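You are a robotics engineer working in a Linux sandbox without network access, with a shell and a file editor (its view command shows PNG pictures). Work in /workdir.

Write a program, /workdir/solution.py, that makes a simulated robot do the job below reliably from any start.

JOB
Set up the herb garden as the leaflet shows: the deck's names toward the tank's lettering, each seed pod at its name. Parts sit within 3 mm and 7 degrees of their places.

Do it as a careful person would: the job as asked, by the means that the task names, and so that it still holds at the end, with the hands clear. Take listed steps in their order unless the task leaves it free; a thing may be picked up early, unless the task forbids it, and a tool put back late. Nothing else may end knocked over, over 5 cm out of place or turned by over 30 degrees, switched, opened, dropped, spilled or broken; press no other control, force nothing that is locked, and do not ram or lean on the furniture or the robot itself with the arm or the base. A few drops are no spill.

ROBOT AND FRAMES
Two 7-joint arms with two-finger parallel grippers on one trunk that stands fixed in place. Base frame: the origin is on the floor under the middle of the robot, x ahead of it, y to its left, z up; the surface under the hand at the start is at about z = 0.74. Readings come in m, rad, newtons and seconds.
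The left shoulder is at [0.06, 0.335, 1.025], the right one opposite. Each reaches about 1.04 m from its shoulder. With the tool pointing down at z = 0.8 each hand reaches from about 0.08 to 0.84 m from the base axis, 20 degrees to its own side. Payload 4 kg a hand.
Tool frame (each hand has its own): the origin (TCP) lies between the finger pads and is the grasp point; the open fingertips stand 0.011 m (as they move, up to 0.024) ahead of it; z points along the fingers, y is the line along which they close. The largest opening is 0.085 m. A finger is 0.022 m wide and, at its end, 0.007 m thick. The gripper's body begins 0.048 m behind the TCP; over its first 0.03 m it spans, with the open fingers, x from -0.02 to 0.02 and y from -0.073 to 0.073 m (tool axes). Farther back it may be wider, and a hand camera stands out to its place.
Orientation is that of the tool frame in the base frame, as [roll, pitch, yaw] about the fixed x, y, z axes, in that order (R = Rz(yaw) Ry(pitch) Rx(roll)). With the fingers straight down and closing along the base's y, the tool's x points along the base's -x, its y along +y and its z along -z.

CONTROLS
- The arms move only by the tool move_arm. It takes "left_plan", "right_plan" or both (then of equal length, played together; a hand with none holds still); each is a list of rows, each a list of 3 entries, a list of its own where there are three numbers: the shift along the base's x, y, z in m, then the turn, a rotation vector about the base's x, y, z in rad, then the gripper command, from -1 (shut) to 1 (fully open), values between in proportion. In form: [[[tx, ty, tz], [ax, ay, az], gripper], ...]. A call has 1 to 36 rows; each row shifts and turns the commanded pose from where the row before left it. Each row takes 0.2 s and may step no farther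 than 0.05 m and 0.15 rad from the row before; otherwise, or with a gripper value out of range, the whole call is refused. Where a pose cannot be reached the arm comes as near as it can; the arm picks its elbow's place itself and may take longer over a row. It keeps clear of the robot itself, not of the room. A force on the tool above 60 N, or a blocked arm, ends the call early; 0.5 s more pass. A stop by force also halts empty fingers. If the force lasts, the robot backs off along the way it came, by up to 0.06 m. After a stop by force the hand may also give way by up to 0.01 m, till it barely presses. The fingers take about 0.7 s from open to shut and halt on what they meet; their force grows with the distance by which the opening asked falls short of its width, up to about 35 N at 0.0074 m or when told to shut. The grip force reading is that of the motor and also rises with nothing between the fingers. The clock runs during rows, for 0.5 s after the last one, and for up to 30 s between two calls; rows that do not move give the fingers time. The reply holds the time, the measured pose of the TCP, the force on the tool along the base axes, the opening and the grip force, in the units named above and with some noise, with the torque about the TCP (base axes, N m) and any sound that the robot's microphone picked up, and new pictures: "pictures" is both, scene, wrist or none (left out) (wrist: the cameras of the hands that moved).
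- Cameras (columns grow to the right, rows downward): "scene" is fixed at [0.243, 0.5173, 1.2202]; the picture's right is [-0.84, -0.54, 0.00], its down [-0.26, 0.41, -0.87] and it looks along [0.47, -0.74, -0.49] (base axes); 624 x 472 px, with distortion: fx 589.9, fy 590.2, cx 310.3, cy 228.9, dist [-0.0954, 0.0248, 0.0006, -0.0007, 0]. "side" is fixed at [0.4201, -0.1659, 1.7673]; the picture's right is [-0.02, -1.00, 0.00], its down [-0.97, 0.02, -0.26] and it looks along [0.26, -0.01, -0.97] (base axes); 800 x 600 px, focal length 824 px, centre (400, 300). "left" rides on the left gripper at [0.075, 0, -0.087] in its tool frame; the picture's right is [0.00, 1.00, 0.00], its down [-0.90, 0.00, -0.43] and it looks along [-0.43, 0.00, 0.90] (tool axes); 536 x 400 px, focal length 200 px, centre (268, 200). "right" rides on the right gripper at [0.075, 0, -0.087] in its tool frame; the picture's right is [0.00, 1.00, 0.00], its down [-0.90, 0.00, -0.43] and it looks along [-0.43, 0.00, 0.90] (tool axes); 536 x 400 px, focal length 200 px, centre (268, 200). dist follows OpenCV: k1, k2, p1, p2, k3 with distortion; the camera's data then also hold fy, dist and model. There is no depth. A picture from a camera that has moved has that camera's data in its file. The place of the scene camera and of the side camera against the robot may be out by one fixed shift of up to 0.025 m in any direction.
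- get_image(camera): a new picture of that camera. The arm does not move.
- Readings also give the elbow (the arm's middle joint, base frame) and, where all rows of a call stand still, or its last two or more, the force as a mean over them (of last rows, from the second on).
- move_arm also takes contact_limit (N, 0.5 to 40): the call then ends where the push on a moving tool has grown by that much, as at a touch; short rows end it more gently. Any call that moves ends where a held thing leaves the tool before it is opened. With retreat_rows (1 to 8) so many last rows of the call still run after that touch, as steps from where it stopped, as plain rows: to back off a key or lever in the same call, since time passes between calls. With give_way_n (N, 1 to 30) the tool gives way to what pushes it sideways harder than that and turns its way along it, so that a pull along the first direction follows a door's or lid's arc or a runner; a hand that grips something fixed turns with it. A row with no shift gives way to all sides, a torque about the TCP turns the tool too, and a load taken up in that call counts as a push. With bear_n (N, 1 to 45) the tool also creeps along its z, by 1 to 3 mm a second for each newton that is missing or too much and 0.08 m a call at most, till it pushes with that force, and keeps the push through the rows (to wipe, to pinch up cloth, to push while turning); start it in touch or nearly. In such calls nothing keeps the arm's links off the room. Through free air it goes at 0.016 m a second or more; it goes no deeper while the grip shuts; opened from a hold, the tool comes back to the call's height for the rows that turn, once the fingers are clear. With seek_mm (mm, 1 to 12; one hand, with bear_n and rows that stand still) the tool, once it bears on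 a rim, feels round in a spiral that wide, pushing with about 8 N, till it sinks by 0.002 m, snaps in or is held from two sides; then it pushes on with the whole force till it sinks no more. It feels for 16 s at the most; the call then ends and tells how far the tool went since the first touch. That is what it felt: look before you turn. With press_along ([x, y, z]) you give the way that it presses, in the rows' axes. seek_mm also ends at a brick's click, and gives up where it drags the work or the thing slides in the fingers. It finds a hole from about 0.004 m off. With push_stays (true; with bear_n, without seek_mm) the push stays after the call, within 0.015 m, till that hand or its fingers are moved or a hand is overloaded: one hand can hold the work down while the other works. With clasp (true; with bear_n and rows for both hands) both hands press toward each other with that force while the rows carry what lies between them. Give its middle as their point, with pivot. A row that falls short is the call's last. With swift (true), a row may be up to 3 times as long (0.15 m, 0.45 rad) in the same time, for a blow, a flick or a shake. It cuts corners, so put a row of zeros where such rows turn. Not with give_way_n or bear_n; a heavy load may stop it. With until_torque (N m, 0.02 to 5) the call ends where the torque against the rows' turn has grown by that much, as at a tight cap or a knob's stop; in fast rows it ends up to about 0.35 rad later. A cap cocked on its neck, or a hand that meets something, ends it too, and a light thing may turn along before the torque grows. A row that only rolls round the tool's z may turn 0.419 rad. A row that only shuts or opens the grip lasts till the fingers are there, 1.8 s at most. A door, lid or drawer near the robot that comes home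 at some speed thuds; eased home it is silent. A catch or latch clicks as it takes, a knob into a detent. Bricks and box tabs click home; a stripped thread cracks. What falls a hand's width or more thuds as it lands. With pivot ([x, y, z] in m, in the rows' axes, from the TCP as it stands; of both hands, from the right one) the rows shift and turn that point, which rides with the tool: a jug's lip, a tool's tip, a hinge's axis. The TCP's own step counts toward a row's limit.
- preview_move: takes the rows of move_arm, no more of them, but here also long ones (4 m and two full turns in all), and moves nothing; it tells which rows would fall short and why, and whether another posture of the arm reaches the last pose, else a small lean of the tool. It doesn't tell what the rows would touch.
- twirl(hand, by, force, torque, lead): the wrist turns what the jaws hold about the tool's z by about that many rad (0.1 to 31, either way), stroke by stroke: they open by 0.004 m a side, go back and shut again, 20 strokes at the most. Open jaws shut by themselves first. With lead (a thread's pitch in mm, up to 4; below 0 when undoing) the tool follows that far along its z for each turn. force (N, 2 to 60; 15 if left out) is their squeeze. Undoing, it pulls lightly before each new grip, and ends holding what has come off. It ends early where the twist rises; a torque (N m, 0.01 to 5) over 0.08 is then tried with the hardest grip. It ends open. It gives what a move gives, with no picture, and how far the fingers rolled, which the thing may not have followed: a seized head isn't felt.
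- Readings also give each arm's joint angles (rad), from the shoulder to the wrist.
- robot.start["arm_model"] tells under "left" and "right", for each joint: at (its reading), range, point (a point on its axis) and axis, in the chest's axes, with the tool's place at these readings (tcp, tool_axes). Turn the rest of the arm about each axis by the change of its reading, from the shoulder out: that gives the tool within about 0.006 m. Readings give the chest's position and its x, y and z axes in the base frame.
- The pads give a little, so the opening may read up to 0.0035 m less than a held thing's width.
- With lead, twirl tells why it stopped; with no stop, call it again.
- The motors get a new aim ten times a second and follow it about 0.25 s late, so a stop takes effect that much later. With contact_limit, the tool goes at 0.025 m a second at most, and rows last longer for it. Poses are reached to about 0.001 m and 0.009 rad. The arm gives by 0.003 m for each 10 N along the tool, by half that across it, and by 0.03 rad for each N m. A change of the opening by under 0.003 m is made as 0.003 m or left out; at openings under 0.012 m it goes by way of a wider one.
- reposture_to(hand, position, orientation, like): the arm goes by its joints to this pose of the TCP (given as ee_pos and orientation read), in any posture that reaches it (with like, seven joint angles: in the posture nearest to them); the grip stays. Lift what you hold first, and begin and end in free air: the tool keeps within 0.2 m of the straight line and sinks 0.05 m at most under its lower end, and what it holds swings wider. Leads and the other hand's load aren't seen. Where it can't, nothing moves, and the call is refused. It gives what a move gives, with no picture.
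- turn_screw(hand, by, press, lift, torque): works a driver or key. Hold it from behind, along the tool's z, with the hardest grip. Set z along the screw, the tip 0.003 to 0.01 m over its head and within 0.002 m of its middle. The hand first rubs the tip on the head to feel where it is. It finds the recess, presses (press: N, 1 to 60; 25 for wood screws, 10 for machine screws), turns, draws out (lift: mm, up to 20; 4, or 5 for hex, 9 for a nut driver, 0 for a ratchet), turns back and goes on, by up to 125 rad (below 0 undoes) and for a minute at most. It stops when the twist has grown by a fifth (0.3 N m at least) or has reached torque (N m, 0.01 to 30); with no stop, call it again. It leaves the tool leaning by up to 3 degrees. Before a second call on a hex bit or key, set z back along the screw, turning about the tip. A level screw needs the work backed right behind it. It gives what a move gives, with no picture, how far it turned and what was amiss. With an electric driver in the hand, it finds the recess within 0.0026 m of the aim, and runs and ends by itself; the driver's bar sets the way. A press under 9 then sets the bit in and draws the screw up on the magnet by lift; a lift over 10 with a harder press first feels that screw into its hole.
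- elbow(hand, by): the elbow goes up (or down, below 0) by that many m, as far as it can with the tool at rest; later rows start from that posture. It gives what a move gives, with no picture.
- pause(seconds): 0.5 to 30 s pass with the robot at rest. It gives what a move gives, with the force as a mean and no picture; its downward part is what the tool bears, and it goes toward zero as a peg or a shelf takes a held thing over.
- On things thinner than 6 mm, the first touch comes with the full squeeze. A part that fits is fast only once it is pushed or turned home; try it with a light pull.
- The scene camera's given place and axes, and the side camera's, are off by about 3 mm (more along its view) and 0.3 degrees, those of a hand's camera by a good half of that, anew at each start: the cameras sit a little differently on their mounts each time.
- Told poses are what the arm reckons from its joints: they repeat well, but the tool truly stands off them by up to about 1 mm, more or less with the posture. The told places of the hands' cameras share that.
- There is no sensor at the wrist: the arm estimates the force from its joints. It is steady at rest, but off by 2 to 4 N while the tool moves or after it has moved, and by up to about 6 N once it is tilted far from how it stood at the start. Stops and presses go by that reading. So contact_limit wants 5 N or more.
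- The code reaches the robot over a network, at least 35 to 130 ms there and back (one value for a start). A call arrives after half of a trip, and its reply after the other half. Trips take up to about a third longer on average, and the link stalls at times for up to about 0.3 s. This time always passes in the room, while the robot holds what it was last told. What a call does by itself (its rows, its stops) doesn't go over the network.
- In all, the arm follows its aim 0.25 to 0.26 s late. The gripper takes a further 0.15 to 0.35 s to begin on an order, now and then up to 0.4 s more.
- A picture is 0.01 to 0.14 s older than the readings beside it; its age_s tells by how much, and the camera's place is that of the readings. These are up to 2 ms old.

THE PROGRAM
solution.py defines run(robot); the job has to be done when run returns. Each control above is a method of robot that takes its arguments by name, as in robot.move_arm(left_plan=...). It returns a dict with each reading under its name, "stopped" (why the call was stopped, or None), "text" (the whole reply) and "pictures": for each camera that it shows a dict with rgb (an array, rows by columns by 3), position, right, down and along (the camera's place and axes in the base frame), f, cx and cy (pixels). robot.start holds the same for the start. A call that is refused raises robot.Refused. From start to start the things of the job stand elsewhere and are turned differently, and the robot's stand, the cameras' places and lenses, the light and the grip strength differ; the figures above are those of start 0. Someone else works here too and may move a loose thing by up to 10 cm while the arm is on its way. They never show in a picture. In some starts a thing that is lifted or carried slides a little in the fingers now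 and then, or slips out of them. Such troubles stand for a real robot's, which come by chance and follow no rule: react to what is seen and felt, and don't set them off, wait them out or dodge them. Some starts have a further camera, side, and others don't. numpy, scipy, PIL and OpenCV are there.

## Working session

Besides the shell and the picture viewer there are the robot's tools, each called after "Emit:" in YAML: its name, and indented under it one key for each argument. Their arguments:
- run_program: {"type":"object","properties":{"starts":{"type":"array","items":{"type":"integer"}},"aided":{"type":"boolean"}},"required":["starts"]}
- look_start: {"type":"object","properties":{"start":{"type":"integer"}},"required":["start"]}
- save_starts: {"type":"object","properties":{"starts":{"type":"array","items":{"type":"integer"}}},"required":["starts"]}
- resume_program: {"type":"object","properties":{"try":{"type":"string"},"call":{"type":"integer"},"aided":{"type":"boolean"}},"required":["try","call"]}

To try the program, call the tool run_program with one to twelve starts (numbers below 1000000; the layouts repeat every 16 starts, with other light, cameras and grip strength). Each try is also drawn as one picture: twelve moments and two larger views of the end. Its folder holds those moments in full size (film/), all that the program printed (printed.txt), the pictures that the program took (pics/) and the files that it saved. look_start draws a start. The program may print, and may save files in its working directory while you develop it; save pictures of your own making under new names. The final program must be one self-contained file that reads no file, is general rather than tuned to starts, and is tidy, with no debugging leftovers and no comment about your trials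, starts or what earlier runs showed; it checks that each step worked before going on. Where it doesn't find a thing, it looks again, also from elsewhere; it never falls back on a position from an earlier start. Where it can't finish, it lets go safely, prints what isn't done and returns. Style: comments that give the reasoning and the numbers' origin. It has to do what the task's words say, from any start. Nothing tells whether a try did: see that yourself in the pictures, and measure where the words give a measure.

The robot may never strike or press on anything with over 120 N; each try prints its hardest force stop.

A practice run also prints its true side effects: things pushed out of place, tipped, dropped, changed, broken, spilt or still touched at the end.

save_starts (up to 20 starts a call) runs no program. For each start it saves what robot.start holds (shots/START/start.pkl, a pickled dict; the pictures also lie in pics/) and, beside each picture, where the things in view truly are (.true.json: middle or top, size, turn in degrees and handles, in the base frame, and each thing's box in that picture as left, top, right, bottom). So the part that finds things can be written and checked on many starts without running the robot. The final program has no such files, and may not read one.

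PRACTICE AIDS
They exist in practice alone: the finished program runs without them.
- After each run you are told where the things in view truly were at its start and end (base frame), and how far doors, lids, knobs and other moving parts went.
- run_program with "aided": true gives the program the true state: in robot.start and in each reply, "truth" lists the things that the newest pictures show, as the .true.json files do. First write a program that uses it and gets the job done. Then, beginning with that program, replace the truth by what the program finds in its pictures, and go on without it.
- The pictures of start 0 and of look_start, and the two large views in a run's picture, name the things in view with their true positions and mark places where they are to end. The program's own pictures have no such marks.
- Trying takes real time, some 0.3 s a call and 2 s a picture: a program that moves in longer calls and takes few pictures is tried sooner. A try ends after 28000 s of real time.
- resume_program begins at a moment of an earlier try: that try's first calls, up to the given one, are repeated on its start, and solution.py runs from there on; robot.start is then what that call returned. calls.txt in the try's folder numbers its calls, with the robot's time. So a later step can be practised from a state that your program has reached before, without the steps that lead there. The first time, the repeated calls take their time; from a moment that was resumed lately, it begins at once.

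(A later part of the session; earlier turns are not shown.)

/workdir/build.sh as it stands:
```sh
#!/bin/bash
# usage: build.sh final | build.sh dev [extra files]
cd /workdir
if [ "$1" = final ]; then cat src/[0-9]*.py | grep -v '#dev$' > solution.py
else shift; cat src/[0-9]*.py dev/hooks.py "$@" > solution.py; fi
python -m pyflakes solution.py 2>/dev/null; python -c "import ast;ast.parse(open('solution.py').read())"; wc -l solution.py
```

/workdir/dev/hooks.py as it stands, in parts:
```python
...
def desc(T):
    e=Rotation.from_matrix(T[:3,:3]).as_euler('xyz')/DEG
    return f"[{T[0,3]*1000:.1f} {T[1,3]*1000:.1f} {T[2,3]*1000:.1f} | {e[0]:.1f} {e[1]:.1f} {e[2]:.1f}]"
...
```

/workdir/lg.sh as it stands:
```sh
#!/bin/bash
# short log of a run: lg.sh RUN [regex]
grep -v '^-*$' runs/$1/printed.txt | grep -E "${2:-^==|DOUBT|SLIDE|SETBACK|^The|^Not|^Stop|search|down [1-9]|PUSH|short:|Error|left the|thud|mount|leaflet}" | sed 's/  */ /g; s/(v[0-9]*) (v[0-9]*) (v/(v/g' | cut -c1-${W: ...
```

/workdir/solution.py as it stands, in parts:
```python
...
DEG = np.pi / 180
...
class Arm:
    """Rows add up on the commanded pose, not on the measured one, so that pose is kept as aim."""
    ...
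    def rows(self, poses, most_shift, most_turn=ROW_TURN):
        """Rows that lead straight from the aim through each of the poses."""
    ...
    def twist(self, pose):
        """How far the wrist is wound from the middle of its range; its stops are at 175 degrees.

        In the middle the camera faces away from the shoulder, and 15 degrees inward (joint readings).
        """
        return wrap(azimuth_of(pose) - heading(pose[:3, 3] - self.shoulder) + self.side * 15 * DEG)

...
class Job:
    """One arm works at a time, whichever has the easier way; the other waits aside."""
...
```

Emit:
run_program:
  starts: [200,201,202,203,204,205,206,207,208,209,210,211]

```text
start 200: the program ran to its end; ended at 872 s after 579 calls; force stops 0; side effects: none; picture: runs/022_start200/film.png
truly, at the start (base frame, m): garden tank middle [0.713, -0.166, 0.77], turned -76.0 degrees; water pump middle [0.462, 0.039, 0.763], turned -95.0 degrees; planting deck middle [0.493, -0.175, 0.754], turned -91.0 degrees; grow basket middle [0.794, 0.023, 0.759], turned -86.0 degrees; basil pod middle [0.46, -0.429, 0.764], turned -94.0 degrees; grow dome middle [0.598, -0.364, 0.758], turned -50.0 degrees; grow basket middle [0.649, 0.06, 0.759], turned -112.0 degrees; dill pod middle [0.536, -0.354, 0.764], turned -74.0 degrees; grow dome middle [0.586, -0.457, 0.758], turned -87.0 degrees; grow basket middle [0.847, -0.024, 0.759], turned -88.0 degrees; chive pod middle [0.483, -0.351, 0.764], turned -96.0 degrees; grow dome middle [0.738, -0.369, 0.758], turned -83.0 degrees; grow basket middle [0.613, 0.168, 0.759], turned -114.0 degrees; thyme pod middle [0.651, -0.444, 0.764], turned -78.0 degrees; grow dome middle [0.757, -0.445, 0.758], turned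 -57.0 degrees; lamp post middle [0.52, 0.087, 0.747], turned 9.0 degrees
truly, at the end (base frame, m): garden tank middle [0.713, -0.166, 0.77], turned -76.0 degrees; water pump middle [0.7, -0.168, 0.767], turned -76.0 degrees; planting deck middle [0.7, -0.168, 0.807], turned -76.0 degrees; grow basket middle [0.696, -0.127, 0.795], turned -120.0 degrees; basil pod middle [0.683, -0.072, 0.804], turned -65.0 degrees; grow dome middle [0.729, -0.261, 0.822], turned -37.0 degrees; grow basket middle [0.729, -0.261, 0.795], turned -142.0 degrees; dill pod middle [0.696, -0.128, 0.804], turned -58.0 degrees; grow dome middle [0.715, -0.204, 0.822], turned -58.0 degrees; grow basket middle [0.683, -0.072, 0.795], turned -61.0 degrees; chive pod middle [0.716, -0.205, 0.804], turned -83.0 degrees; grow dome middle [0.696, -0.127, 0.822], turned -83.0 degrees; grow basket middle [0.715, -0.205, 0.795], turned -100.0 degrees; thyme pod middle [0.729, -0.261, 0.804], turned -62.0 degrees; grow dome middle [0.684, -0.072, 0.822], turned -44.0 degrees; lamp post middle [0.766, -0.153, 0.845], turned 104.0 degrees
The deck: it left the fingers.
The hood: it left the fingers.
The garden is set up.

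start 201: the program ran to its end; ended at 6 s after 6 calls; force stops 0; side effects: none; picture: runs/022_start201/film.png
truly, at the start (base frame, m): garden tank middle [0.698, -0.134, 0.77], turned -90.0 degrees; water pump middle [0.535, 0.083, 0.763], turned -103.0 degrees; planting deck middle [0.532, -0.142, 0.754], turned -80.0 degrees; grow basket middle [0.659, 0.062, 0.759], turned -100.0 degrees; basil pod middle [0.452, -0.396, 0.764], turned -75.0 degrees; grow dome middle [0.603, -0.34, 0.758], turned -117.0 degrees; grow basket middle [0.667, 0.137, 0.759], turned -91.0 degrees; dill pod middle [0.526, -0.347, 0.764], turned -83.0 degrees; grow dome middle [0.62, -0.441, 0.758], turned -81.0 degrees; grow basket middle [0.718, 0.046, 0.759], turned -88.0 degrees; chive pod middle [0.448, -0.342, 0.764], turned -77.0 degrees; grow dome middle [0.72, -0.323, 0.758], turned -108.0 degrees; grow basket middle [0.779, 0.095, 0.759], turned -119.0 degrees; thyme pod middle [0.526, -0.449, 0.764], turned -89.0 degrees; grow dome middle [0.696, -0.44, 0.758], turned -73.0 degrees; lamp post middle [0.599, 0.141, 0.747], turned 1.0 degrees
truly, at the end (base frame, m): garden tank middle [0.698, -0.134, 0.77], turned -90.0 degrees; water pump middle [0.535, 0.083, 0.763], turned -103.0 degrees; planting deck middle [0.532, -0.142, 0.754], turned -80.0 degrees; grow basket middle [0.659, 0.062, 0.759], turned -100.0 degrees; basil pod middle [0.452, -0.396, 0.764], turned -75.0 degrees; grow dome middle [0.603, -0.34, 0.758], turned -117.0 degrees; grow basket middle [0.667, 0.137, 0.759], turned -91.0 degrees; dill pod middle [0.526, -0.347, 0.764], turned -83.0 degrees; grow dome middle [0.62, -0.441, 0.758], turned -81.0 degrees; grow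 basket middle [0.718, 0.046, 0.759], turned -88.0 degrees; chive pod middle [0.448, -0.342, 0.764], turned -77.0 degrees; grow dome middle [0.72, -0.323, 0.758], turned -108.0 degrees; grow basket middle [0.779, 0.095, 0.759], turned -119.0 degrees; thyme pod middle [0.526, -0.449, 0.764], turned -89.0 degrees; grow dome middle [0.696, -0.44, 0.758], turned -73.0 degrees; lamp post middle [0.599, 0.141, 0.747], turned 1.0 degrees
Stopped: the left arm didn't get where it was sent.
Not found: tank, deck, hood, post, pump, basket, basket, basket, basket, dome, dome, dome, dome, basil, dill, chive, thyme
Not in place: tank, deck, hood, post, pump, basket, dome, basil, dill, chive, thyme

start 202: the program ran to its end; ended at 761 s after 537 calls; force stops 0; side effects: none; picture: runs/022_start202/film.png
truly, at the start (base frame, m): garden tank middle [0.71, -0.156, 0.77], turned -96.0 degrees; water pump middle [0.507, 0.02, 0.763], turned -71.0 degrees; planting deck middle [0.503, -0.168, 0.754], turned -90.0 degrees; grow basket middle [0.636, 0.035, 0.759], turned -104.0 degrees; basil pod middle [0.534, -0.485, 0.764], turned -92.0 degrees; grow dome middle [0.605, -0.364, 0.758], turned -87.0 degrees; grow basket middle [0.639, 0.114, 0.759], turned -76.0 degrees; dill pod middle [0.588, -0.275, 0.764], turned -103.0 degrees; grow dome middle [0.592, -0.447, 0.758], turned -90.0 degrees; grow basket middle [0.768, 0.03, 0.759], turned -82.0 degrees; chive pod middle [0.54, -0.441, 0.764], turned -86.0 degrees; grow dome middle [0.768, -0.357, 0.758], turned -83.0 degrees; grow basket middle [0.7, 0.108, 0.759], turned -86.0 degrees; thyme pod middle [0.516, -0.35, 0.764], turned -68.0 degrees; grow dome middle [0.701, -0.427, 0.758], turned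 -66.0 degrees; lamp post middle [0.56, 0.139, 0.747], turned -2.0 degrees
truly, at the end (base frame, m): garden tank middle [0.71, -0.156, 0.77], turned -96.0 degrees; water pump middle [0.698, -0.154, 0.767], turned -96.0 degrees; planting deck middle [0.698, -0.155, 0.807], turned -96.0 degrees; grow basket middle [0.693, -0.253, 0.795], turned -125.0 degrees; basil pod middle [0.713, -0.057, 0.804], turned -79.0 degrees; grow dome middle [0.699, -0.194, 0.822], turned -63.0 degrees; grow basket middle [0.699, -0.194, 0.795], turned -67.0 degrees; dill pod middle [0.707, -0.115, 0.804], turned -77.0 degrees; grow dome middle [0.693, -0.253, 0.822], turned -66.0 degrees; grow basket middle [0.712, -0.057, 0.795], turned -105.0 degrees; chive pod middle [0.699, -0.194, 0.804], turned -32.0 degrees; grow dome middle [0.713, -0.057, 0.822], turned -60.0 degrees; grow basket middle [0.707, -0.115, 0.795], turned -50.0 degrees; thyme pod middle [0.693, -0.253, 0.804], turned -57.0 degrees; grow dome middle [0.707, -0.114, 0.822], turned -42.0 degrees; lamp post middle [0.765, -0.161, 0.845], turned -96.0 degrees
The garden is set up.

start 203: the program ran to its end; ended at 830 s after 593 calls; force stops 0; side effects: none; picture: runs/022_start203/film.png
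truly, at the start (base frame, m): garden tank middle [0.703, -0.171, 0.77], turned -97.0 degrees; water pump middle [0.505, 0.101, 0.763], turned -75.0 degrees; planting deck middle [0.505, -0.149, 0.754], turned -101.0 degrees; grow basket middle [0.673, 0.026, 0.759], turned -80.0 degrees; basil pod middle [0.527, -0.443, 0.764], turned -80.0 degrees; grow dome middle [0.613, -0.362, 0.758], turned -92.0 degrees; grow basket middle [0.652, 0.119, 0.759], turned -107.0 degrees; dill pod middle [0.562, -0.323, 0.764], turned -89.0 degrees; grow dome middle [0.621, -0.442, 0.758], turned -81.0 degrees; grow basket middle [0.785, 0.027, 0.759], turned -94.0 degrees; chive pod middle [0.492, -0.329, 0.764], turned -80.0 degrees; grow dome middle [0.73, -0.36, 0.758], turned -111.0 degrees; grow basket middle [0.756, 0.162, 0.759], turned -77.0 degrees; thyme pod middle [0.479, -0.4, 0.764], turned -108.0 degrees; grow dome middle [0.738, -0.474, 0.758], turned -122.0 degrees; lamp post middle [0.559, 0.099, 0.747], turned 6.0 degrees
truly, at the end (base frame, m): garden tank middle [0.703, -0.171, 0.77], turned -97.0 degrees; water pump middle [0.69, -0.17, 0.767], turned -97.0 degrees; planting deck middle [0.69, -0.169, 0.807], turned -97.0 degrees; grow basket middle [0.684, -0.267, 0.795], turned -86.0 degrees; basil pod middle [0.708, -0.072, 0.804], turned -42.0 degrees; grow dome middle [0.684, -0.266, 0.822], turned -85.0 degrees; grow basket middle [0.691, -0.208, 0.795], turned -98.0 degrees; dill pod middle [0.702, -0.13, 0.804], turned -66.0 degrees; grow dome middle [0.691, -0.208, 0.822], turned -58.0 degrees; grow basket middle [0.701, -0.129, 0.795], turned -54.0 degrees; chive pod middle [0.691, -0.208, 0.804], turned -76.0 degrees; grow dome middle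 [0.701, -0.129, 0.822], turned -88.0 degrees; grow basket middle [0.708, -0.072, 0.795], turned -104.0 degrees; thyme pod middle [0.684, -0.267, 0.804], turned -83.0 degrees; grow dome middle [0.708, -0.072, 0.822], turned -70.0 degrees; lamp post middle [0.757, -0.177, 0.845], turned -97.0 degrees
The basket: it isn't between the fingers.
The dome: it left the fingers.
The garden is set up.

start 204: the program ran to its end; ended at 828 s after 577 calls; force stops 0; side effects: none; picture: runs/022_start204/film.png
truly, at the start (base frame, m): garden tank middle [0.695, -0.145, 0.77], turned -107.0 degrees; water pump middle [0.51, 0.09, 0.763], turned -71.0 degrees; planting deck middle [0.496, -0.14, 0.754], turned -88.0 degrees; grow basket middle [0.664, 0.04, 0.759], turned -90.0 degrees; basil pod middle [0.492, -0.387, 0.764], turned -91.0 degrees; grow dome middle [0.618, -0.337, 0.758], turned -107.0 degrees; grow basket middle [0.671, 0.156, 0.759], turned -104.0 degrees; dill pod middle [0.559, -0.341, 0.764], turned -102.0 degrees; grow dome middle [0.607, -0.408, 0.758], turned -85.0 degrees; grow basket middle [0.734, 0.04, 0.759], turned -95.0 degrees; chive pod middle [0.455, -0.348, 0.764], turned -93.0 degrees; grow dome middle [0.763, -0.342, 0.758], turned -84.0 degrees; grow basket middle [0.764, 0.101, 0.759], turned -120.0 degrees; thyme pod middle [0.539, -0.414, 0.764], turned -103.0 degrees; grow dome middle [0.689, -0.4, 0.758], turned -110.0 degrees; lamp post middle [0.603, 0.148, 0.747], turned -9.0 degrees
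truly, at the end (base frame, m): garden tank middle [0.695, -0.145, 0.77], turned -107.0 degrees; water pump middle [0.682, -0.14, 0.767], turned -107.0 degrees; planting deck middle [0.682, -0.141, 0.807], turned -107.0 degrees; grow basket middle [0.658, -0.237, 0.795], turned -107.0 degrees; basil pod middle [0.716, -0.048, 0.804], turned -64.0 degrees; grow dome middle [0.674, -0.181, 0.822], turned -95.0 degrees; grow basket middle [0.7, -0.103, 0.795], turned -90.0 degrees; dill pod middle [0.699, -0.103, 0.804], turned -72.0 degrees; grow dome middle [0.658, -0.236, 0.822], turned -72.0 degrees; grow basket middle [0.675, -0.181, 0.795], turned -81.0 degrees; chive pod middle [0.674, -0.18, 0.804], turned -81.0 degrees; grow dome middle [0.716, -0.049, 0.822], turned -56.0 degrees; grow basket middle [0.717, -0.049, 0.795], turned -137.0 degrees; thyme pod middle [0.657, -0.237, 0.804], turned -89.0 degrees; grow dome middle [0.7, -0.103, 0.822], turned -81.0 degrees; lamp post middle [0.747, -0.161, 0.845], turned 73.0 degrees
The pump: things aren't where they were.
The garden is set up.

start 205: the program ran to its end; ended at 785 s after 575 calls; force stops 0; side effects: none; picture: runs/022_start205/film.png
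truly, at the start (base frame, m): garden tank middle [0.671, -0.148, 0.77], turned -95.0 degrees; water pump middle [0.515, 0.029, 0.763], turned -71.0 degrees; planting deck middle [0.515, -0.171, 0.754], turned -90.0 degrees; grow basket middle [0.636, 0.03, 0.759], turned -89.0 degrees; basil pod middle [0.49, -0.393, 0.764], turned -111.0 degrees; grow dome middle [0.618, -0.362, 0.758], turned -117.0 degrees; grow basket middle [0.668, 0.117, 0.759], turned -75.0 degrees; dill pod middle [0.529, -0.343, 0.764], turned -104.0 degrees; grow dome middle [0.559, -0.466, 0.758], turned -82.0 degrees; grow basket middle [0.749, 0.034, 0.759], turned -83.0 degrees; chive pod middle [0.485, -0.334, 0.764], turned -93.0 degrees; grow dome middle [0.795, -0.36, 0.758], turned -61.0 degrees; grow basket middle [0.85, 0.117, 0.759], turned -65.0 degrees; thyme pod middle [0.556, -0.403, 0.764], turned -65.0 degrees; grow dome middle [0.707, -0.345, 0.758], turned -103.0 degrees; lamp post middle [0.58, 0.149, 0.747], turned 13.0 degrees
truly, at the end (base frame, m): garden tank middle [0.671, -0.148, 0.77], turned -95.0 degrees; water pump middle [0.658, -0.147, 0.767], turned -95.0 degrees; planting deck middle [0.659, -0.147, 0.807], turned -95.0 degrees; grow basket middle [0.655, -0.244, 0.795], turned -110.0 degrees; basil pod middle [0.673, -0.05, 0.804], turned -85.0 degrees; grow dome middle [0.661, -0.185, 0.822], turned -93.0 degrees; grow basket middle [0.661, -0.186, 0.795], turned -65.0 degrees; dill pod middle [0.668, -0.106, 0.804], turned -53.0 degrees; grow dome middle [0.655, -0.244, 0.822], turned -56.0 degrees; grow basket middle [0.668, -0.106, 0.795], turned -101.0 degrees; chive pod middle [0.66, -0.185, 0.804], turned -80.0 degrees; grow dome middle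 [0.674, -0.05, 0.822], turned -36.0 degrees; grow basket middle [0.674, -0.05, 0.795], turned -116.0 degrees; thyme pod middle [0.654, -0.244, 0.804], turned -54.0 degrees; grow dome middle [0.667, -0.106, 0.822], turned -78.0 degrees; lamp post middle [0.726, -0.153, 0.845], turned -95.0 degrees
The pump: things aren't where they were.
The garden is set up.

start 206: the program ran to its end; ended at 792 s after 565 calls; force stops 0; side effects: none; picture: runs/022_start206/film.png
truly, at the start (base frame, m): garden tank middle [0.717, -0.129, 0.77], turned -80.0 degrees; water pump middle [0.529, 0.023, 0.763], turned -56.0 degrees; planting deck middle [0.542, -0.167, 0.754], turned -93.0 degrees; grow basket middle [0.604, 0.054, 0.759], turned -81.0 degrees; basil pod middle [0.458, -0.387, 0.764], turned -62.0 degrees; grow dome middle [0.615, -0.35, 0.758], turned -83.0 degrees; grow basket middle [0.598, 0.131, 0.759], turned -96.0 degrees; dill pod middle [0.441, -0.269, 0.764], turned -105.0 degrees; grow dome middle [0.597, -0.461, 0.758], turned -78.0 degrees; grow basket middle [0.667, 0.088, 0.759], turned -69.0 degrees; chive pod middle [0.519, -0.34, 0.764], turned -96.0 degrees; grow dome middle [0.723, -0.34, 0.758], turned -79.0 degrees; grow basket middle [0.754, 0.151, 0.759], turned -86.0 degrees; thyme pod middle [0.53, -0.42, 0.764], turned -91.0 degrees; grow dome middle [0.673, -0.459, 0.758], turned -92.0 degrees; lamp post middle [0.528, 0.147, 0.747], turned 15.0 degrees
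truly, at the end (base frame, m): garden tank middle [0.717, -0.129, 0.77], turned -80.0 degrees; water pump middle [0.704, -0.131, 0.767], turned -80.0 degrees; planting deck middle [0.704, -0.131, 0.807], turned -80.0 degrees; grow basket middle [0.726, -0.225, 0.795], turned -115.0 degrees; basil pod middle [0.692, -0.033, 0.804], turned -34.0 degrees; grow dome middle [0.716, -0.169, 0.822], turned -58.0 degrees; grow basket middle [0.716, -0.169, 0.795], turned -100.0 degrees; dill pod middle [0.702, -0.089, 0.804], turned -99.0 degrees; grow dome middle [0.726, -0.226, 0.822], turned -54.0 degrees; grow basket middle [0.702, -0.09, 0.795], turned -31.0 degrees; chive pod middle [0.716, -0.169, 0.804], turned -86.0 degrees; grow dome middle [0.693, -0.033, 0.822], turned -69.0 degrees; grow basket middle [0.692, -0.034, 0.795], turned -109.0 degrees; thyme pod middle [0.725, -0.225, 0.804], turned -66.0 degrees; grow dome middle [0.702, -0.089, 0.822], turned -52.0 degrees; lamp post middle [0.771, -0.12, 0.845], turned -80.0 degrees
The post: it isn't between the fingers.
The garden is set up.

start 207: the program ran to its end; ended at 786 s after 494 calls; force stops 0; side effects: none; picture: runs/022_start207/film.png
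truly, at the start (base frame, m): garden tank middle [0.686, -0.142, 0.77], turned -88.0 degrees; water pump middle [0.519, 0.108, 0.763], turned -57.0 degrees; planting deck middle [0.49, -0.14, 0.754], turned -88.0 degrees; grow basket middle [0.678, 0.047, 0.759], turned -82.0 degrees; basil pod middle [0.461, -0.409, 0.764], turned -112.0 degrees; grow dome middle [0.621, -0.359, 0.758], turned -77.0 degrees; grow basket middle [0.651, 0.113, 0.759], turned -85.0 degrees; dill pod middle [0.555, -0.314, 0.764], turned -76.0 degrees; grow dome middle [0.607, -0.436, 0.758], turned -88.0 degrees; grow basket middle [0.782, 0.048, 0.759], turned -56.0 degrees; chive pod middle [0.585, -0.238, 0.764], turned -91.0 degrees; grow dome middle [0.782, -0.336, 0.758], turned -96.0 degrees; grow basket middle [0.769, 0.115, 0.759], turned -62.0 degrees; thyme pod middle [0.507, -0.394, 0.764], turned -79.0 degrees; grow dome middle [0.715, -0.434, 0.758], turned -55.0 degrees; lamp post middle [0.592, 0.104, 0.747], turned 2.0 degrees
truly, at the end (base frame, m): garden tank middle [0.686, -0.142, 0.77], turned -88.0 degrees; water pump middle [0.674, -0.143, 0.767], turned -87.0 degrees; planting deck middle [0.674, -0.143, 0.807], turned -88.0 degrees; grow basket middle [0.683, -0.241, 0.795], turned -66.0 degrees; basil pod middle [0.677, -0.045, 0.804], turned -80.0 degrees; grow dome middle [0.678, -0.102, 0.822], turned -60.0 degrees; grow basket middle [0.681, -0.183, 0.795], turned -52.0 degrees; dill pod middle [0.678, -0.102, 0.804], turned -59.0 degrees; grow dome middle [0.681, -0.183, 0.822], turned -56.0 degrees; grow basket middle [0.678, -0.102, 0.795], turned -100.0 degrees; chive pod middle [0.681, -0.184, 0.804], turned -26.0 degrees; grow dome middle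 [0.888, -0.476, 0.758], turned 158.0 degrees; grow basket middle [0.677, -0.045, 0.795], turned -88.0 degrees; thyme pod middle [0.683, -0.242, 0.804], turned -64.0 degrees; grow dome middle [0.677, -0.045, 0.822], turned -22.0 degrees; lamp post middle [0.592, 0.104, 0.747], turned 2.0 degrees
The dome: it isn't between the fingers.
The dome: it left the fingers.
No way was found to take the dome to its place.
No way was found to take the dome to its place.
No way was found to take the dome to its place.
Not in place: dome, post, hood

start 208: the program ran to its end; ended at 819 s after 568 calls; force stops 0; side effects: none; picture: runs/022_start208/film.png
truly, at the start (base frame, m): garden tank middle [0.684, -0.155, 0.77], turned -85.0 degrees; water pump middle [0.481, 0.061, 0.763], turned -77.0 degrees; planting deck middle [0.499, -0.147, 0.754], turned -89.0 degrees; grow basket middle [0.68, 0.055, 0.759], turned -83.0 degrees; basil pod middle [0.495, -0.424, 0.764], turned -103.0 degrees; grow dome middle [0.612, -0.353, 0.758], turned -82.0 degrees; grow basket middle [0.681, 0.135, 0.759], turned -99.0 degrees; dill pod middle [0.557, -0.324, 0.764], turned -77.0 degrees; grow dome middle [0.631, -0.43, 0.758], turned -94.0 degrees; grow basket middle [0.75, 0.058, 0.759], turned -72.0 degrees; chive pod middle [0.47, -0.355, 0.764], turned -91.0 degrees; grow dome middle [0.699, -0.35, 0.758], turned -92.0 degrees; grow basket middle [0.76, 0.137, 0.759], turned -110.0 degrees; thyme pod middle [0.549, -0.423, 0.764], turned -100.0 degrees; grow dome middle [0.814, -0.422, 0.758], turned -57.0 degrees; lamp post middle [0.594, 0.099, 0.747], turned 9.0 degrees
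truly, at the end (base frame, m): garden tank middle [0.684, -0.155, 0.77], turned -85.0 degrees; water pump middle [0.671, -0.156, 0.767], turned -85.0 degrees; planting deck middle [0.671, -0.156, 0.807], turned -85.0 degrees; grow basket middle [0.686, -0.254, 0.795], turned -47.0 degrees; basil pod middle [0.67, -0.057, 0.804], turned -67.0 degrees; grow dome middle [0.687, -0.253, 0.822], turned -77.0 degrees; grow basket middle [0.682, -0.196, 0.795], turned -52.0 degrees; dill pod middle [0.674, -0.116, 0.804], turned -58.0 degrees; grow dome middle [0.682, -0.196, 0.822], turned -74.0 degrees; grow basket middle [0.674, -0.116, 0.795], turned -99.0 degrees; chive pod middle [0.682, -0.196, 0.804], turned -68.0 degrees; grow dome middle [0.674, -0.116, 0.822], turned -71.0 degrees; grow basket middle [0.669, -0.058, 0.795], turned -137.0 degrees; thyme pod middle [0.687, -0.253, 0.804], turned -81.0 degrees; grow dome middle [0.669, -0.057, 0.822], turned -21.0 degrees; lamp post middle [0.738, -0.15, 0.845], turned -85.0 degrees
The garden is set up.

start 209: the program ran to its end; ended at 795 s after 560 calls; force stops 0; side effects: none; picture: runs/022_start209/film.png
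truly, at the start (base frame, m): garden tank middle [0.71, -0.172, 0.77], turned -77.0 degrees; water pump middle [0.474, 0.069, 0.763], turned -70.0 degrees; planting deck middle [0.497, -0.164, 0.754], turned -86.0 degrees; grow basket middle [0.654, 0.032, 0.759], turned -73.0 degrees; basil pod middle [0.563, -0.444, 0.764], turned -111.0 degrees; grow dome middle [0.597, -0.363, 0.758], turned -93.0 degrees; grow basket middle [0.672, 0.116, 0.759], turned -77.0 degrees; dill pod middle [0.653, -0.372, 0.764], turned -65.0 degrees; grow dome middle [0.64, -0.435, 0.758], turned -70.0 degrees; grow basket middle [0.811, 0.065, 0.759], turned -118.0 degrees; chive pod middle [0.47, -0.335, 0.764], turned -97.0 degrees; grow dome middle [0.778, -0.364, 0.758], turned -105.0 degrees; grow basket middle [0.718, 0.052, 0.759], turned -112.0 degrees; thyme pod middle [0.542, -0.37, 0.764], turned -87.0 degrees; grow dome middle [0.71, -0.371, 0.758], turned -82.0 degrees; lamp post middle [0.582, 0.087, 0.747], turned 12.0 degrees
truly, at the end (base frame, m): garden tank middle [0.71, -0.172, 0.77], turned -77.0 degrees; water pump middle [0.697, -0.175, 0.767], turned -77.0 degrees; planting deck middle [0.696, -0.175, 0.807], turned -77.0 degrees; grow basket middle [0.723, -0.271, 0.795], turned -137.0 degrees; basil pod middle [0.68, -0.078, 0.804], turned -67.0 degrees; grow dome middle [0.723, -0.27, 0.822], turned -80.0 degrees; grow basket middle [0.71, -0.213, 0.795], turned -167.0 degrees; dill pod middle [0.693, -0.133, 0.804], turned -52.0 degrees; grow dome middle [0.709, -0.212, 0.822], turned -42.0 degrees; grow basket middle [0.681, -0.078, 0.795], turned -137.0 degrees; chive pod middle [0.709, -0.213, 0.804], turned -87.0 degrees; grow dome middle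 [0.681, -0.077, 0.822], turned -78.0 degrees; grow basket middle [0.693, -0.134, 0.795], turned -68.0 degrees; thyme pod middle [0.722, -0.271, 0.804], turned -75.0 degrees; grow dome middle [0.693, -0.134, 0.822], turned -55.0 degrees; lamp post middle [0.763, -0.16, 0.845], turned 103.0 degrees
The garden is set up.

start 210: the program ran to its end; ended at 753 s after 536 calls; force stops 0; side effects: none; picture: runs/022_start210/film.png
truly, at the start (base frame, m): garden tank middle [0.698, -0.124, 0.77], turned -88.0 degrees; water pump middle [0.538, 0.049, 0.763], turned -111.0 degrees; planting deck middle [0.527, -0.14, 0.754], turned -93.0 degrees; grow basket middle [0.666, 0.053, 0.759], turned -113.0 degrees; basil pod middle [0.529, -0.459, 0.764], turned -69.0 degrees; grow dome middle [0.606, -0.337, 0.758], turned -61.0 degrees; grow basket middle [0.67, 0.149, 0.759], turned -64.0 degrees; dill pod middle [0.533, -0.337, 0.764], turned -85.0 degrees; grow dome middle [0.611, -0.447, 0.758], turned -100.0 degrees; grow basket middle [0.784, 0.053, 0.759], turned -72.0 degrees; chive pod middle [0.484, -0.338, 0.764], turned -73.0 degrees; grow dome middle [0.683, -0.354, 0.758], turned -118.0 degrees; grow basket middle [0.817, 0.123, 0.759], turned -126.0 degrees; thyme pod middle [0.547, -0.388, 0.764], turned -97.0 degrees; grow dome middle [0.764, -0.47, 0.758], turned -97.0 degrees; lamp post middle [0.61, 0.111, 0.747], turned 4.0 degrees
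truly, at the end (base frame, m): garden tank middle [0.698, -0.124, 0.77], turned -88.0 degrees; water pump middle [0.684, -0.125, 0.767], turned -87.0 degrees; planting deck middle [0.685, -0.124, 0.807], turned -88.0 degrees; grow basket middle [0.694, -0.222, 0.795], turned -134.0 degrees; basil pod middle [0.686, -0.026, 0.804], turned -32.0 degrees; grow dome middle [0.694, -0.221, 0.822], turned -43.0 degrees; grow basket middle [0.691, -0.164, 0.795], turned -18.0 degrees; dill pod middle [0.688, -0.084, 0.804], turned -38.0 degrees; grow dome middle [0.691, -0.164, 0.822], turned -67.0 degrees; grow basket middle [0.688, -0.084, 0.795], turned -132.0 degrees; chive pod middle [0.691, -0.164, 0.804], turned -54.0 degrees; grow dome middle [0.688, -0.084, 0.822], turned -85.0 degrees; grow basket middle [0.686, -0.026, 0.795], turned -180.0 degrees; thyme pod middle [0.693, -0.222, 0.804], turned -78.0 degrees; grow dome middle [0.687, -0.025, 0.822], turned -68.0 degrees; lamp post middle [0.752, -0.121, 0.845], turned -88.0 degrees
The garden is set up.

start 211: the program ran to its end; ended at 785 s after 569 calls; force stops 0; side effects: none; picture: runs/022_start211/film.png
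truly, at the start (base frame, m): garden tank middle [0.722, -0.163, 0.77], turned -93.0 degrees; water pump middle [0.531, 0.071, 0.763], turned -79.0 degrees; planting deck middle [0.562, -0.138, 0.754], turned -85.0 degrees; grow basket middle [0.668, 0.042, 0.759], turned -80.0 degrees; basil pod middle [0.46, -0.431, 0.764], turned -96.0 degrees; grow dome middle [0.626, -0.364, 0.758], turned -78.0 degrees; grow basket middle [0.66, 0.133, 0.759], turned -98.0 degrees; dill pod middle [0.565, -0.341, 0.764], turned -92.0 degrees; grow dome middle [0.616, -0.453, 0.758], turned -74.0 degrees; grow basket middle [0.762, 0.06, 0.759], turned -85.0 degrees; chive pod middle [0.511, -0.342, 0.764], turned -125.0 degrees; grow dome middle [0.77, -0.375, 0.758], turned -83.0 degrees; grow basket middle [0.776, 0.121, 0.759], turned -120.0 degrees; thyme pod middle [0.552, -0.398, 0.764], turned -102.0 degrees; grow dome middle [0.698, -0.399, 0.758], turned -104.0 degrees; lamp post middle [0.594, 0.127, 0.747], turned -11.0 degrees
truly, at the end (base frame, m): garden tank middle [0.722, -0.163, 0.77], turned -93.0 degrees; water pump middle [0.708, -0.163, 0.767], turned -93.0 degrees; planting deck middle [0.709, -0.162, 0.807], turned -93.0 degrees; grow basket middle [0.709, -0.261, 0.795], turned -82.0 degrees; basil pod middle [0.72, -0.065, 0.804], turned -68.0 degrees; grow dome middle [0.709, -0.26, 0.822], turned -66.0 degrees; grow basket middle [0.712, -0.203, 0.795], turned -86.0 degrees; dill pod middle [0.716, -0.122, 0.804], turned -66.0 degrees; grow dome middle [0.712, -0.203, 0.822], turned -47.0 degrees; grow basket middle [0.717, -0.122, 0.795], turned -44.0 degrees; chive pod middle [0.712, -0.202, 0.804], turned -116.0 degrees; grow dome middle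 [0.72, -0.065, 0.822], turned -56.0 degrees; grow basket middle [0.72, -0.065, 0.795], turned -161.0 degrees; thyme pod middle [0.709, -0.261, 0.804], turned -92.0 degrees; grow dome middle [0.717, -0.122, 0.822], turned -77.0 degrees; lamp post middle [0.776, -0.166, 0.845], turned -93.0 degrees
The basket: it isn't between the fingers.
The garden is set up.
```

```bash
cd /workdir && cat runs/022_start201/calls.txt | cut -c1-900; ls runs/022_start201 runs/022_start201/pics; echo; tail -5 runs/022_start207/calls.txt | cut -c1-400
```

```text
1 2.8 s move_arm
2 2.9 s preview_move
3 2.9 s preview_move
4 3.0 s preview_move
5 3.0 s preview_move
6 6.2 s move_arm
runs/022_start201:
calls.txt
film
film.png
pics
printed.txt
solution.py

runs/022_start201/pics:
000_left.json
000_left.png
000_right.json
000_right.png
000_scene.json
000_scene.png
000_side.json
000_side.png

490 774.6 s move_arm
491 774.6 s preview_move
492 776.5 s move_arm
493 777.3 s move_arm
494 786.4 s move_arm
```

View /workdir/runs/022_start207/film.png

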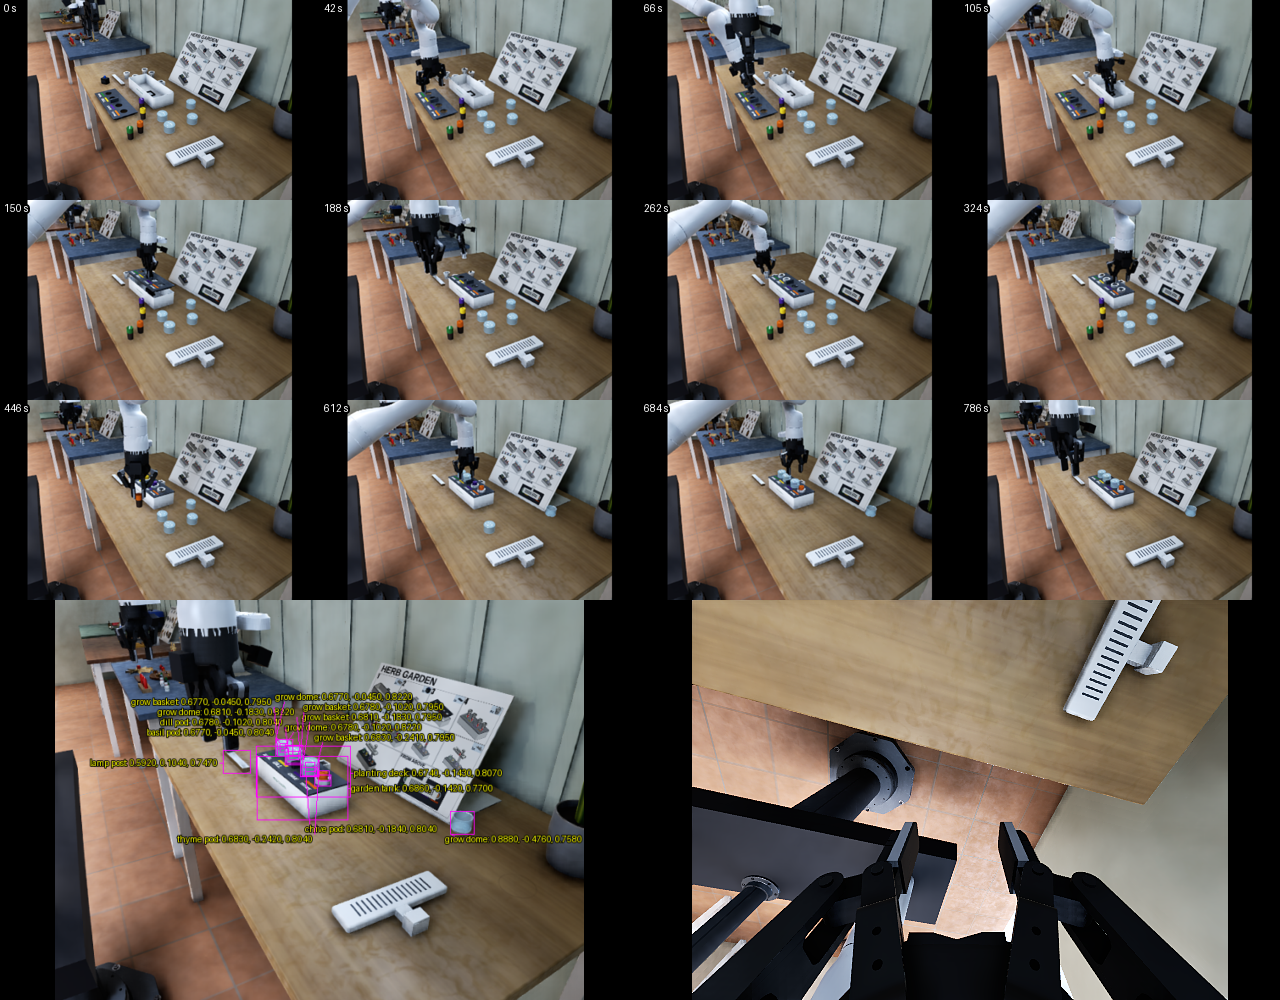

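```bash
cd /workdir && cp solution.py final_022.py && cat > dev/verbose.py <<'EOF'

_init3=Job.__init__
def _init4(self,robot):
    _init3(self,robot)
    for a in self.arms: print(a.name, desc(a.pose), robot.start[a.name+'_joint angles'], 'tw', a.twist(a.pose)/DEG, a.shoulder)
Job.__init__=_init4
_cf=Arm.can_follow
def _cf2(self,poses):
    ok=_cf(self,poses)
    if not ok:
        print([desc(p) for p in poses])
        try: print(self.robot.preview_move(**{f"{self.name}_plan": self.rows(poses, 0.3, 1.2)})['text'])
        except Exception as e: print('refused',e)
    return ok
Arm.can_follow=_cf2
EOF
./build.sh dev dev/verbose.py
```

```text
1787 solution.py
```

Emit:
run_program:
  starts: [201,207]
  aided: true

```text
start 201: the program ran to its end; ended at 7 s after 10 calls; force stops 0; side effects: none; picture: runs/023_start201/film.png
truly, at the start (base frame, m): garden tank middle [0.698, -0.134, 0.77], turned -90.0 degrees; water pump middle [0.535, 0.083, 0.763], turned -103.0 degrees; planting deck middle [0.532, -0.142, 0.754], turned -80.0 degrees; grow basket middle [0.659, 0.062, 0.759], turned -100.0 degrees; basil pod middle [0.452, -0.396, 0.764], turned -75.0 degrees; grow dome middle [0.603, -0.34, 0.758], turned -117.0 degrees; grow basket middle [0.667, 0.137, 0.759], turned -91.0 degrees; dill pod middle [0.526, -0.347, 0.764], turned -83.0 degrees; grow dome middle [0.62, -0.441, 0.758], turned -81.0 degrees; grow basket middle [0.718, 0.046, 0.759], turned -88.0 degrees; chive pod middle [0.448, -0.342, 0.764], turned -77.0 degrees; grow dome middle [0.72, -0.323, 0.758], turned -108.0 degrees; grow basket middle [0.779, 0.095, 0.759], turned -119.0 degrees; thyme pod middle [0.526, -0.449, 0.764], turned -89.0 degrees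; grow dome middle [0.696, -0.44, 0.758], turned -73.0 degrees; lamp post middle [0.599, 0.141, 0.747], turned 1.0 degrees
truly, at the end (base frame, m): garden tank middle [0.698, -0.134, 0.77], turned -90.0 degrees; water pump middle [0.535, 0.083, 0.763], turned -103.0 degrees; planting deck middle [0.532, -0.142, 0.754], turned -80.0 degrees; grow basket middle [0.659, 0.062, 0.759], turned -100.0 degrees; basil pod middle [0.452, -0.396, 0.764], turned -75.0 degrees; grow dome middle [0.603, -0.34, 0.758], turned -117.0 degrees; grow basket middle [0.667, 0.137, 0.759], turned -91.0 degrees; dill pod middle [0.526, -0.347, 0.764], turned -83.0 degrees; grow dome middle [0.62, -0.441, 0.758], turned -81.0 degrees; grow basket middle [0.718, 0.046, 0.759], turned -88.0 degrees; chive pod middle [0.448, -0.342, 0.764], turned -77.0 degrees; grow dome middle [0.72, -0.323, 0.758], turned -108.0 degrees; grow basket middle [0.779, 0.095, 0.759], turned -119.0 degrees; thyme pod middle [0.526, -0.449, 0.764], turned -89.0 degrees; grow dome middle [0.696, -0.44, 0.758], turned -73.0 degrees; lamp post middle [0.599, 0.141, 0.747], turned 1.0 degrees
, chive, thyme
Not in place: tank, deck, hood, post, pump, basket, dome, basil, dill, chive, thyme

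start 207: the program ran to its end; ended at 820 s after 595 calls; force stops 0; side effects: none; picture: runs/023_start207/film.png
truly, at the start (base frame, m): garden tank middle [0.686, -0.142, 0.77], turned -88.0 degrees; water pump middle [0.519, 0.108, 0.763], turned -57.0 degrees; planting deck middle [0.49, -0.14, 0.754], turned -88.0 degrees; grow basket middle [0.678, 0.047, 0.759], turned -82.0 degrees; basil pod middle [0.461, -0.409, 0.764], turned -112.0 degrees; grow dome middle [0.621, -0.359, 0.758], turned -77.0 degrees; grow basket middle [0.651, 0.113, 0.759], turned -85.0 degrees; dill pod middle [0.555, -0.314, 0.764], turned -76.0 degrees; grow dome middle [0.607, -0.436, 0.758], turned -88.0 degrees; grow basket middle [0.782, 0.048, 0.759], turned -56.0 degrees; chive pod middle [0.585, -0.238, 0.764], turned -91.0 degrees; grow dome middle [0.782, -0.336, 0.758], turned -96.0 degrees; grow basket middle [0.769, 0.115, 0.759], turned -62.0 degrees; thyme pod middle [0.507, -0.394, 0.764], turned -79.0 degrees; grow dome middle [0.715, -0.434, 0.758], turned -55.0 degrees; lamp post middle [0.592, 0.104, 0.747], turned 2.0 degrees
truly, at the end (base frame, m): garden tank middle [0.685, -0.142, 0.77], turned -88.0 degrees; water pump middle [0.673, -0.142, 0.767], turned -87.0 degrees; planting deck middle [0.673, -0.143, 0.807], turned -88.0 degrees; grow basket middle [0.684, -0.24, 0.795], turned -66.0 degrees; basil pod middle [0.676, -0.046, 0.804], turned -68.0 degrees; grow dome middle [0.681, -0.184, 0.822], turned -60.0 degrees; grow basket middle [0.681, -0.184, 0.795], turned -53.0 degrees; dill pod middle [0.678, -0.103, 0.804], turned -59.0 degrees; grow dome middle [0.684, -0.239, 0.822], turned -70.0 degrees; grow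 basket middle [0.678, -0.103, 0.795], turned -100.0 degrees; chive pod middle [0.68, -0.183, 0.804], turned -26.0 degrees; grow dome middle [0.677, -0.045, 0.822], turned -64.0 degrees; grow basket middle [0.676, -0.045, 0.795], turned -87.0 degrees; thyme pod middle [0.684, -0.24, 0.804], turned -63.0 degrees; grow dome middle [0.678, -0.103, 0.822], turned -22.0 degrees; lamp post middle [0.74, -0.139, 0.845], turned -88.0 degrees
ue True
 search hood m0.91 n510 seated [739.8 -139.4 901.0 | 2.1 -0.5 -87.2]
The garden is set up.
```

```bash
cd /workdir && grep -v '^-*$' runs/023_start201/printed.txt | cut -c1-700; W=170 ./lg.sh 023_start207 | tail -42
```

```text
right [524.8 -142.9 989.2 | 180.0 0.0 -179.9] [0.016, 0.579, -0.628, 1.365, 0.34, 1.306, 2.487] tw 142.58967821335145 [ 0.1 -0.3  1. ]
left [544.2 311.8 991.0 | -180.0 0.0 179.9] [0.576, 0.564, 0.899, 1.461, -0.443, 1.33, -2.787] tw -162.44825493956728 [0.1 0.3 1. ]
left hand would fall short: row 3, 4, 5, 6, 7, 8 (row 3: joint 6, 7 at its end (1 is at the shoulder); short by 0.011 m and 0.209 rad; another posture of the arm reaches the last pose)
['[544.2 311.8 991.0 | -180.0 0.0 179.9]', '[526.8 289.8 982.5 | -180.0 -3.7 -150.1]', '[509.5 267.9 974.0 | -180.0 -7.3 -120.1]', '[492.1 245.9 965.5 | -180.0 -11.0 -90.1]', '[474.7 223.9 957.0 | -180.0 -14.7 -60.1]', '[457.4 202.0 948.5 | -180.0 -18.3 -30.0]', '[440.0 180.0 940.0 | 180.0 -22.0 0.0]', '[440.0 180.0 940.0 | 180.0 -22.0 0.0]']
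left hand would fall short: row 3, 4, 5, 6, 7, 8 (row 3: joint 6, 7 at its end (1 is at the shoulder); short by 0.011 m and 0.209 rad; another posture of the arm reaches the last pose)
left hand would fall short: row 3, 4, 5, 6, 7, 8 (row 3: joint 6, 7 at its end (1 is at the shoulder); short by 0.017 m and 0.332 rad; another posture of the arm reaches the last pose)
['[544.2 311.8 991.0 | -180.0 0.0 179.9]', '[556.8 289.8 982.5 | -180.0 -3.7 -150.1]', '[569.5 267.9 974.0 | -180.0 -7.3 -120.1]', '[582.1 245.9 965.5 | -180.0 -11.0 -90.1]', '[594.7 223.9 957.0 | -180.0 -14.7 -60.1]', '[607.4 202.0 948.5 | -180.0 -18.3 -30.0]', '[620.0 180.0 940.0 | 180.0 -22.0 0.0]', '[620.0 180.0 940.0 | 180.0 -22.0 0.0]']
left hand would fall short: row 3, 4, 5, 6, 7, 8 (row 3: joint 6, 7 at its end (1 is at the shoulder); short by 0.017 m and 0.332 rad; another posture of the arm reaches the last pose)
left hand would fall short: row 3, 4, 5, 6, 7, 8 (row 3: joint 6, 7 at its end (1 is at the shoulder); short by 0.045 m and 0.401 rad; another posture of the arm reaches the last pose)
['[544.2 311.8 991.0 | -180.0 0.0 179.9]', '[553.5 254.8 984.0 | -180.0 -3.7 -150.1]', '[562.8 197.9 977.1 | -180.0 -7.3 -120.1]', '[572.1 140.9 970.1 | -180.0 -11.0 -90.1]', '[581.4 83.9 963.1 | -180.0 -14.7 -60.1]', '[590.7 27.0 956.2 | -180.0 -18.3 -30.0]', '[600.0 -30.0 949.2 | 180.0 -22.0 0.0]', '[600.0 -30.0 949.2 | 180.0 -22.0 0.0]']
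left hand would fall short: row 3, 4, 5, 6, 7, 8 (row 3: joint 6, 7 at its end (1 is at the shoulder); short by 0.045 m and 0.401 rad; another posture of the arm reaches the last pose)
left hand would fall short: row 3, 4, 5, 6, 7, 8 (row 3: joint 6, 7 at its end (1 is at the shoulder); short by 0.038 m and 0.332 rad; another posture of the arm reaches the last pose)
['[544.2 311.8 991.0 | -180.0 0.0 179.9]', '[526.8 254.8 984.0 | -180.0 -3.7 -150.1]', '[509.5 197.9 977.1 | -180.0 -7.3 -120.1]', '[492.1 140.9 970.1 | -180.0 -11.0 -90.1]', '[474.7 83.9 963.1 | -180.0 -14.7 -60.1]', '[457.4 27.0 956.2 | -180.0 -18.3 -30.0]', '[440.0 -30.0 949.2 | 180.0 -22.0 0.0]', '[440.0 -30.0 949.2 | 180.0 -22.0 0.0]']
left hand would fall short: row 3, 4, 5, 6, 7, 8 (row 3: joint 6, 7 at its end (1 is at the shoulder); short by 0.038 m and 0.332 rad; another posture of the arm reaches the last pose)
   ! left 6.5 None ['left hand out of reach, approached as far as the arm can: row 13 (row 13: joint 6, 7 at its end (1 is at the shoulder); short by 0.004 m and 0.052 rad)']
Stopped: the left arm didn't get where it was sent.
Not found: tank, deck, hood, post, pump, basket, basket, basket, basket, dome, dome, dome, dome, basil, dill, chive, thyme
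Not in place: tank, deck, hood, post, pump, basket, dome, basil, dill, chive, thyme
 search basket m0.90 n72 <[-0.1 1.1 0.1] yaw 0.0/-56 tilt 0.0/0 z 0.74>
 search basket m0.96 n72 <[-0.3 0.4 0.1] yaw 0.0/-82 tilt 0.0/0 z 0.74>
 search basket m0.94 n72 <[-0.3 1.2 0.1] yaw 0.0/-85 tilt 0.0/0 z 0.74>
 search basil m0.82 n79 <[-0.3 -1.6 -0.1] yaw 0.0/-112 tilt 0.0/0 z 0.74>
 search dill m0.78 n80 <[-0.2 -1.3 -0.1] yaw 0.0/-76 tilt 0.0/0 z 0.74>
 search chive m0.84 n80 <[-0.7 -0.5 -0.1] yaw 0.0/-91 tilt 0.0/0 z 0.74>
 search thyme m0.86 n76 <[ 0. -0.3 -0.1] yaw -0.0/-79 tilt 0.0/0 z 0.74>
 search dome m0.87 n32 <[ 0.4 -0.1 0.2] yaw -0.0/-55 tilt 0.0/0 z 0.74>
 search dome m0.94 n36 <[-0.6 -0. 0.1] yaw 0.0/-96 tilt 0.0/0 z 0.74>
 search dome m0.93 n36 <[-0. -0.9 0.2] yaw -0.0/-88 tilt 0.0/0 z 0.74>
 search dome m0.93 n35 <[ 0.6 -0.2 0.2] yaw -0.0/-77 tilt 0.0/0 z 0.74>
 search post m0.98 n94 <[0. 0.5 0. ] yaw -178.4/2 tilt 90.0/90 z 0.74>
 search hood m0.84 n516 [621.7 -642.6 740.0 | 0.0 0.0 178.6]
['basil', 'dill', 'chive', 'thyme'] leaflet 0.89433813 [865.9 -237.6 744.5 | -29.0 -0.0 -85.6]
== pump right cost 0.8 az 33 lean 6 tw -26 st 0.608 -> az 2 lean 6 tw -30 st 0.613 82.1
== deck right cost 0.0 az 2 lean -0 tw -37 st 0.476 -> az 3 lean 0 tw -30 st 0.653 120.5
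 (v021) held deck m0.46 n382 [-0.6 -0. 4.5][ 0. 0.2 -0.3] <[ 0.2 -0.5 -0. ] yaw -86.9/-87 tilt 0.2/0 z 0.819> was SLIDE tool [-0.8 -0.5 4.5] tilt 0.0/0
 (v022) held deck m0.60 n382 [-0.4 0.1 4.4][ 0. -0. -0.3] <[ 0.4 -0.2 0.1] yaw -87.4/-88 tilt 0.0/0 z 0.802> was SLIDE tool [-0.8 -0.1 4.5] tilt 0.0/0
 down 1 short 0 [-0.3 0.7 4.3][-0. -0.1 0.1] <[ 0.1 -0.7 0.7] yaw -87.5/-88 tilt 0.1/0 z 0.793>
 down 2 short 0 [-0.1 -0.6 7.2][-0. -0. -0.1] <[ 0.1 0.3 -3.3] yaw -87.5/-88 tilt 0.1/1 z 0.793>
The deck: it doesn't go in.
 SETBACK <[ 0.8 -0.1 10.5] yaw -87.7/-88 tilt 0.0/1 z 0.793>
 search tank m0.71 n65 seated <[ 3.1 0.8 -0. ] yaw -87.3/-88 tilt 0.0/0 z 0.74>
 search deck m0.99 n386 <[ 0. -0.4 0.5] yaw -87.2/-88 tilt 0.0/0 z 0.74>
== deck right cost 0.3 az 3 lean 0 tw -37 st 0.476 -> az 3 lean -0 tw -30 st 0.655 194.2
== basket left cost 3.3 az 330 lean 12 tw 2 st 0.681 -> az 303 lean 12 tw -11 st 0.672 238.3
== basket left cost 4.0 az 330 lean 18 tw 7 st 0.682 -> az 287 lean 18 tw -23 st 0.688 273.2
== basket right cost 3.4 az 45 lean 12 tw -7 st 0.679 -> az 77 lean 12 tw 49 st 0.621 314.3
== basket right cost 3.3 az 60 lean 12 tw 13 st 0.672 -> az 78 lean 12 tw 54 st 0.619 349.7
== basil right cost 2.6 az 45 lean 6 tw 41 st 0.398 -> az 78 lean 6 tw 38 st 0.671 388.0
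== dill right cost 2.5 az 60 lean -0 tw 43 st 0.502 -> az 78 lean 0 tw 42 st 0.671 425.6
== chive right cost 2.8 az 15 lean 0 tw -10 st 0.539 -> az 77 lean 0 tw 49 st 0.651 466.8
== thyme right cost 2.5 az 60 lean 0 tw 53 st 0.458 -> az 78 lean 0 tw 54 st 0.643 507.0
== dome right cost 0.9 az 30 lean 12 tw 15 st 0.666 -> az 63 lean 12 tw 23 st 0.639 537.8
== dome right cost 0.5 az 45 lean 0 tw 39 st 0.665 -> az 78 lean 0 tw 42 st 0.671 572.9
== dome right cost 0.5 az 75 lean -0 tw 62 st 0.565 -> az 92 lean -0 tw 64 st 0.651 612.3
== dome right cost 0.4 az 75 lean 0 tw 71 st 0.559 -> az 93 lean -0 tw 69 st 0.642 650.3
== post left cost 4.4 az 272 lean 45 tw -51 st 0.528 -> az 183 lean -45 tw -127 st 0.660 690.9
 search post m0.74 n59 seated <[ 1. -0.5 -0. ] yaw -87.7/-88 tilt 0.8/0 z 0.765>
== hood right cost 1.7 az 269 lean 12 tw -78 st 0.614 -> az 2 lean 12 tw -29 st 0.677 757.5
 search hood m0.91 n510 seated [739.8 -139.4 901.0 | 2.1 -0.5 -87.2]
The garden is set up.
```

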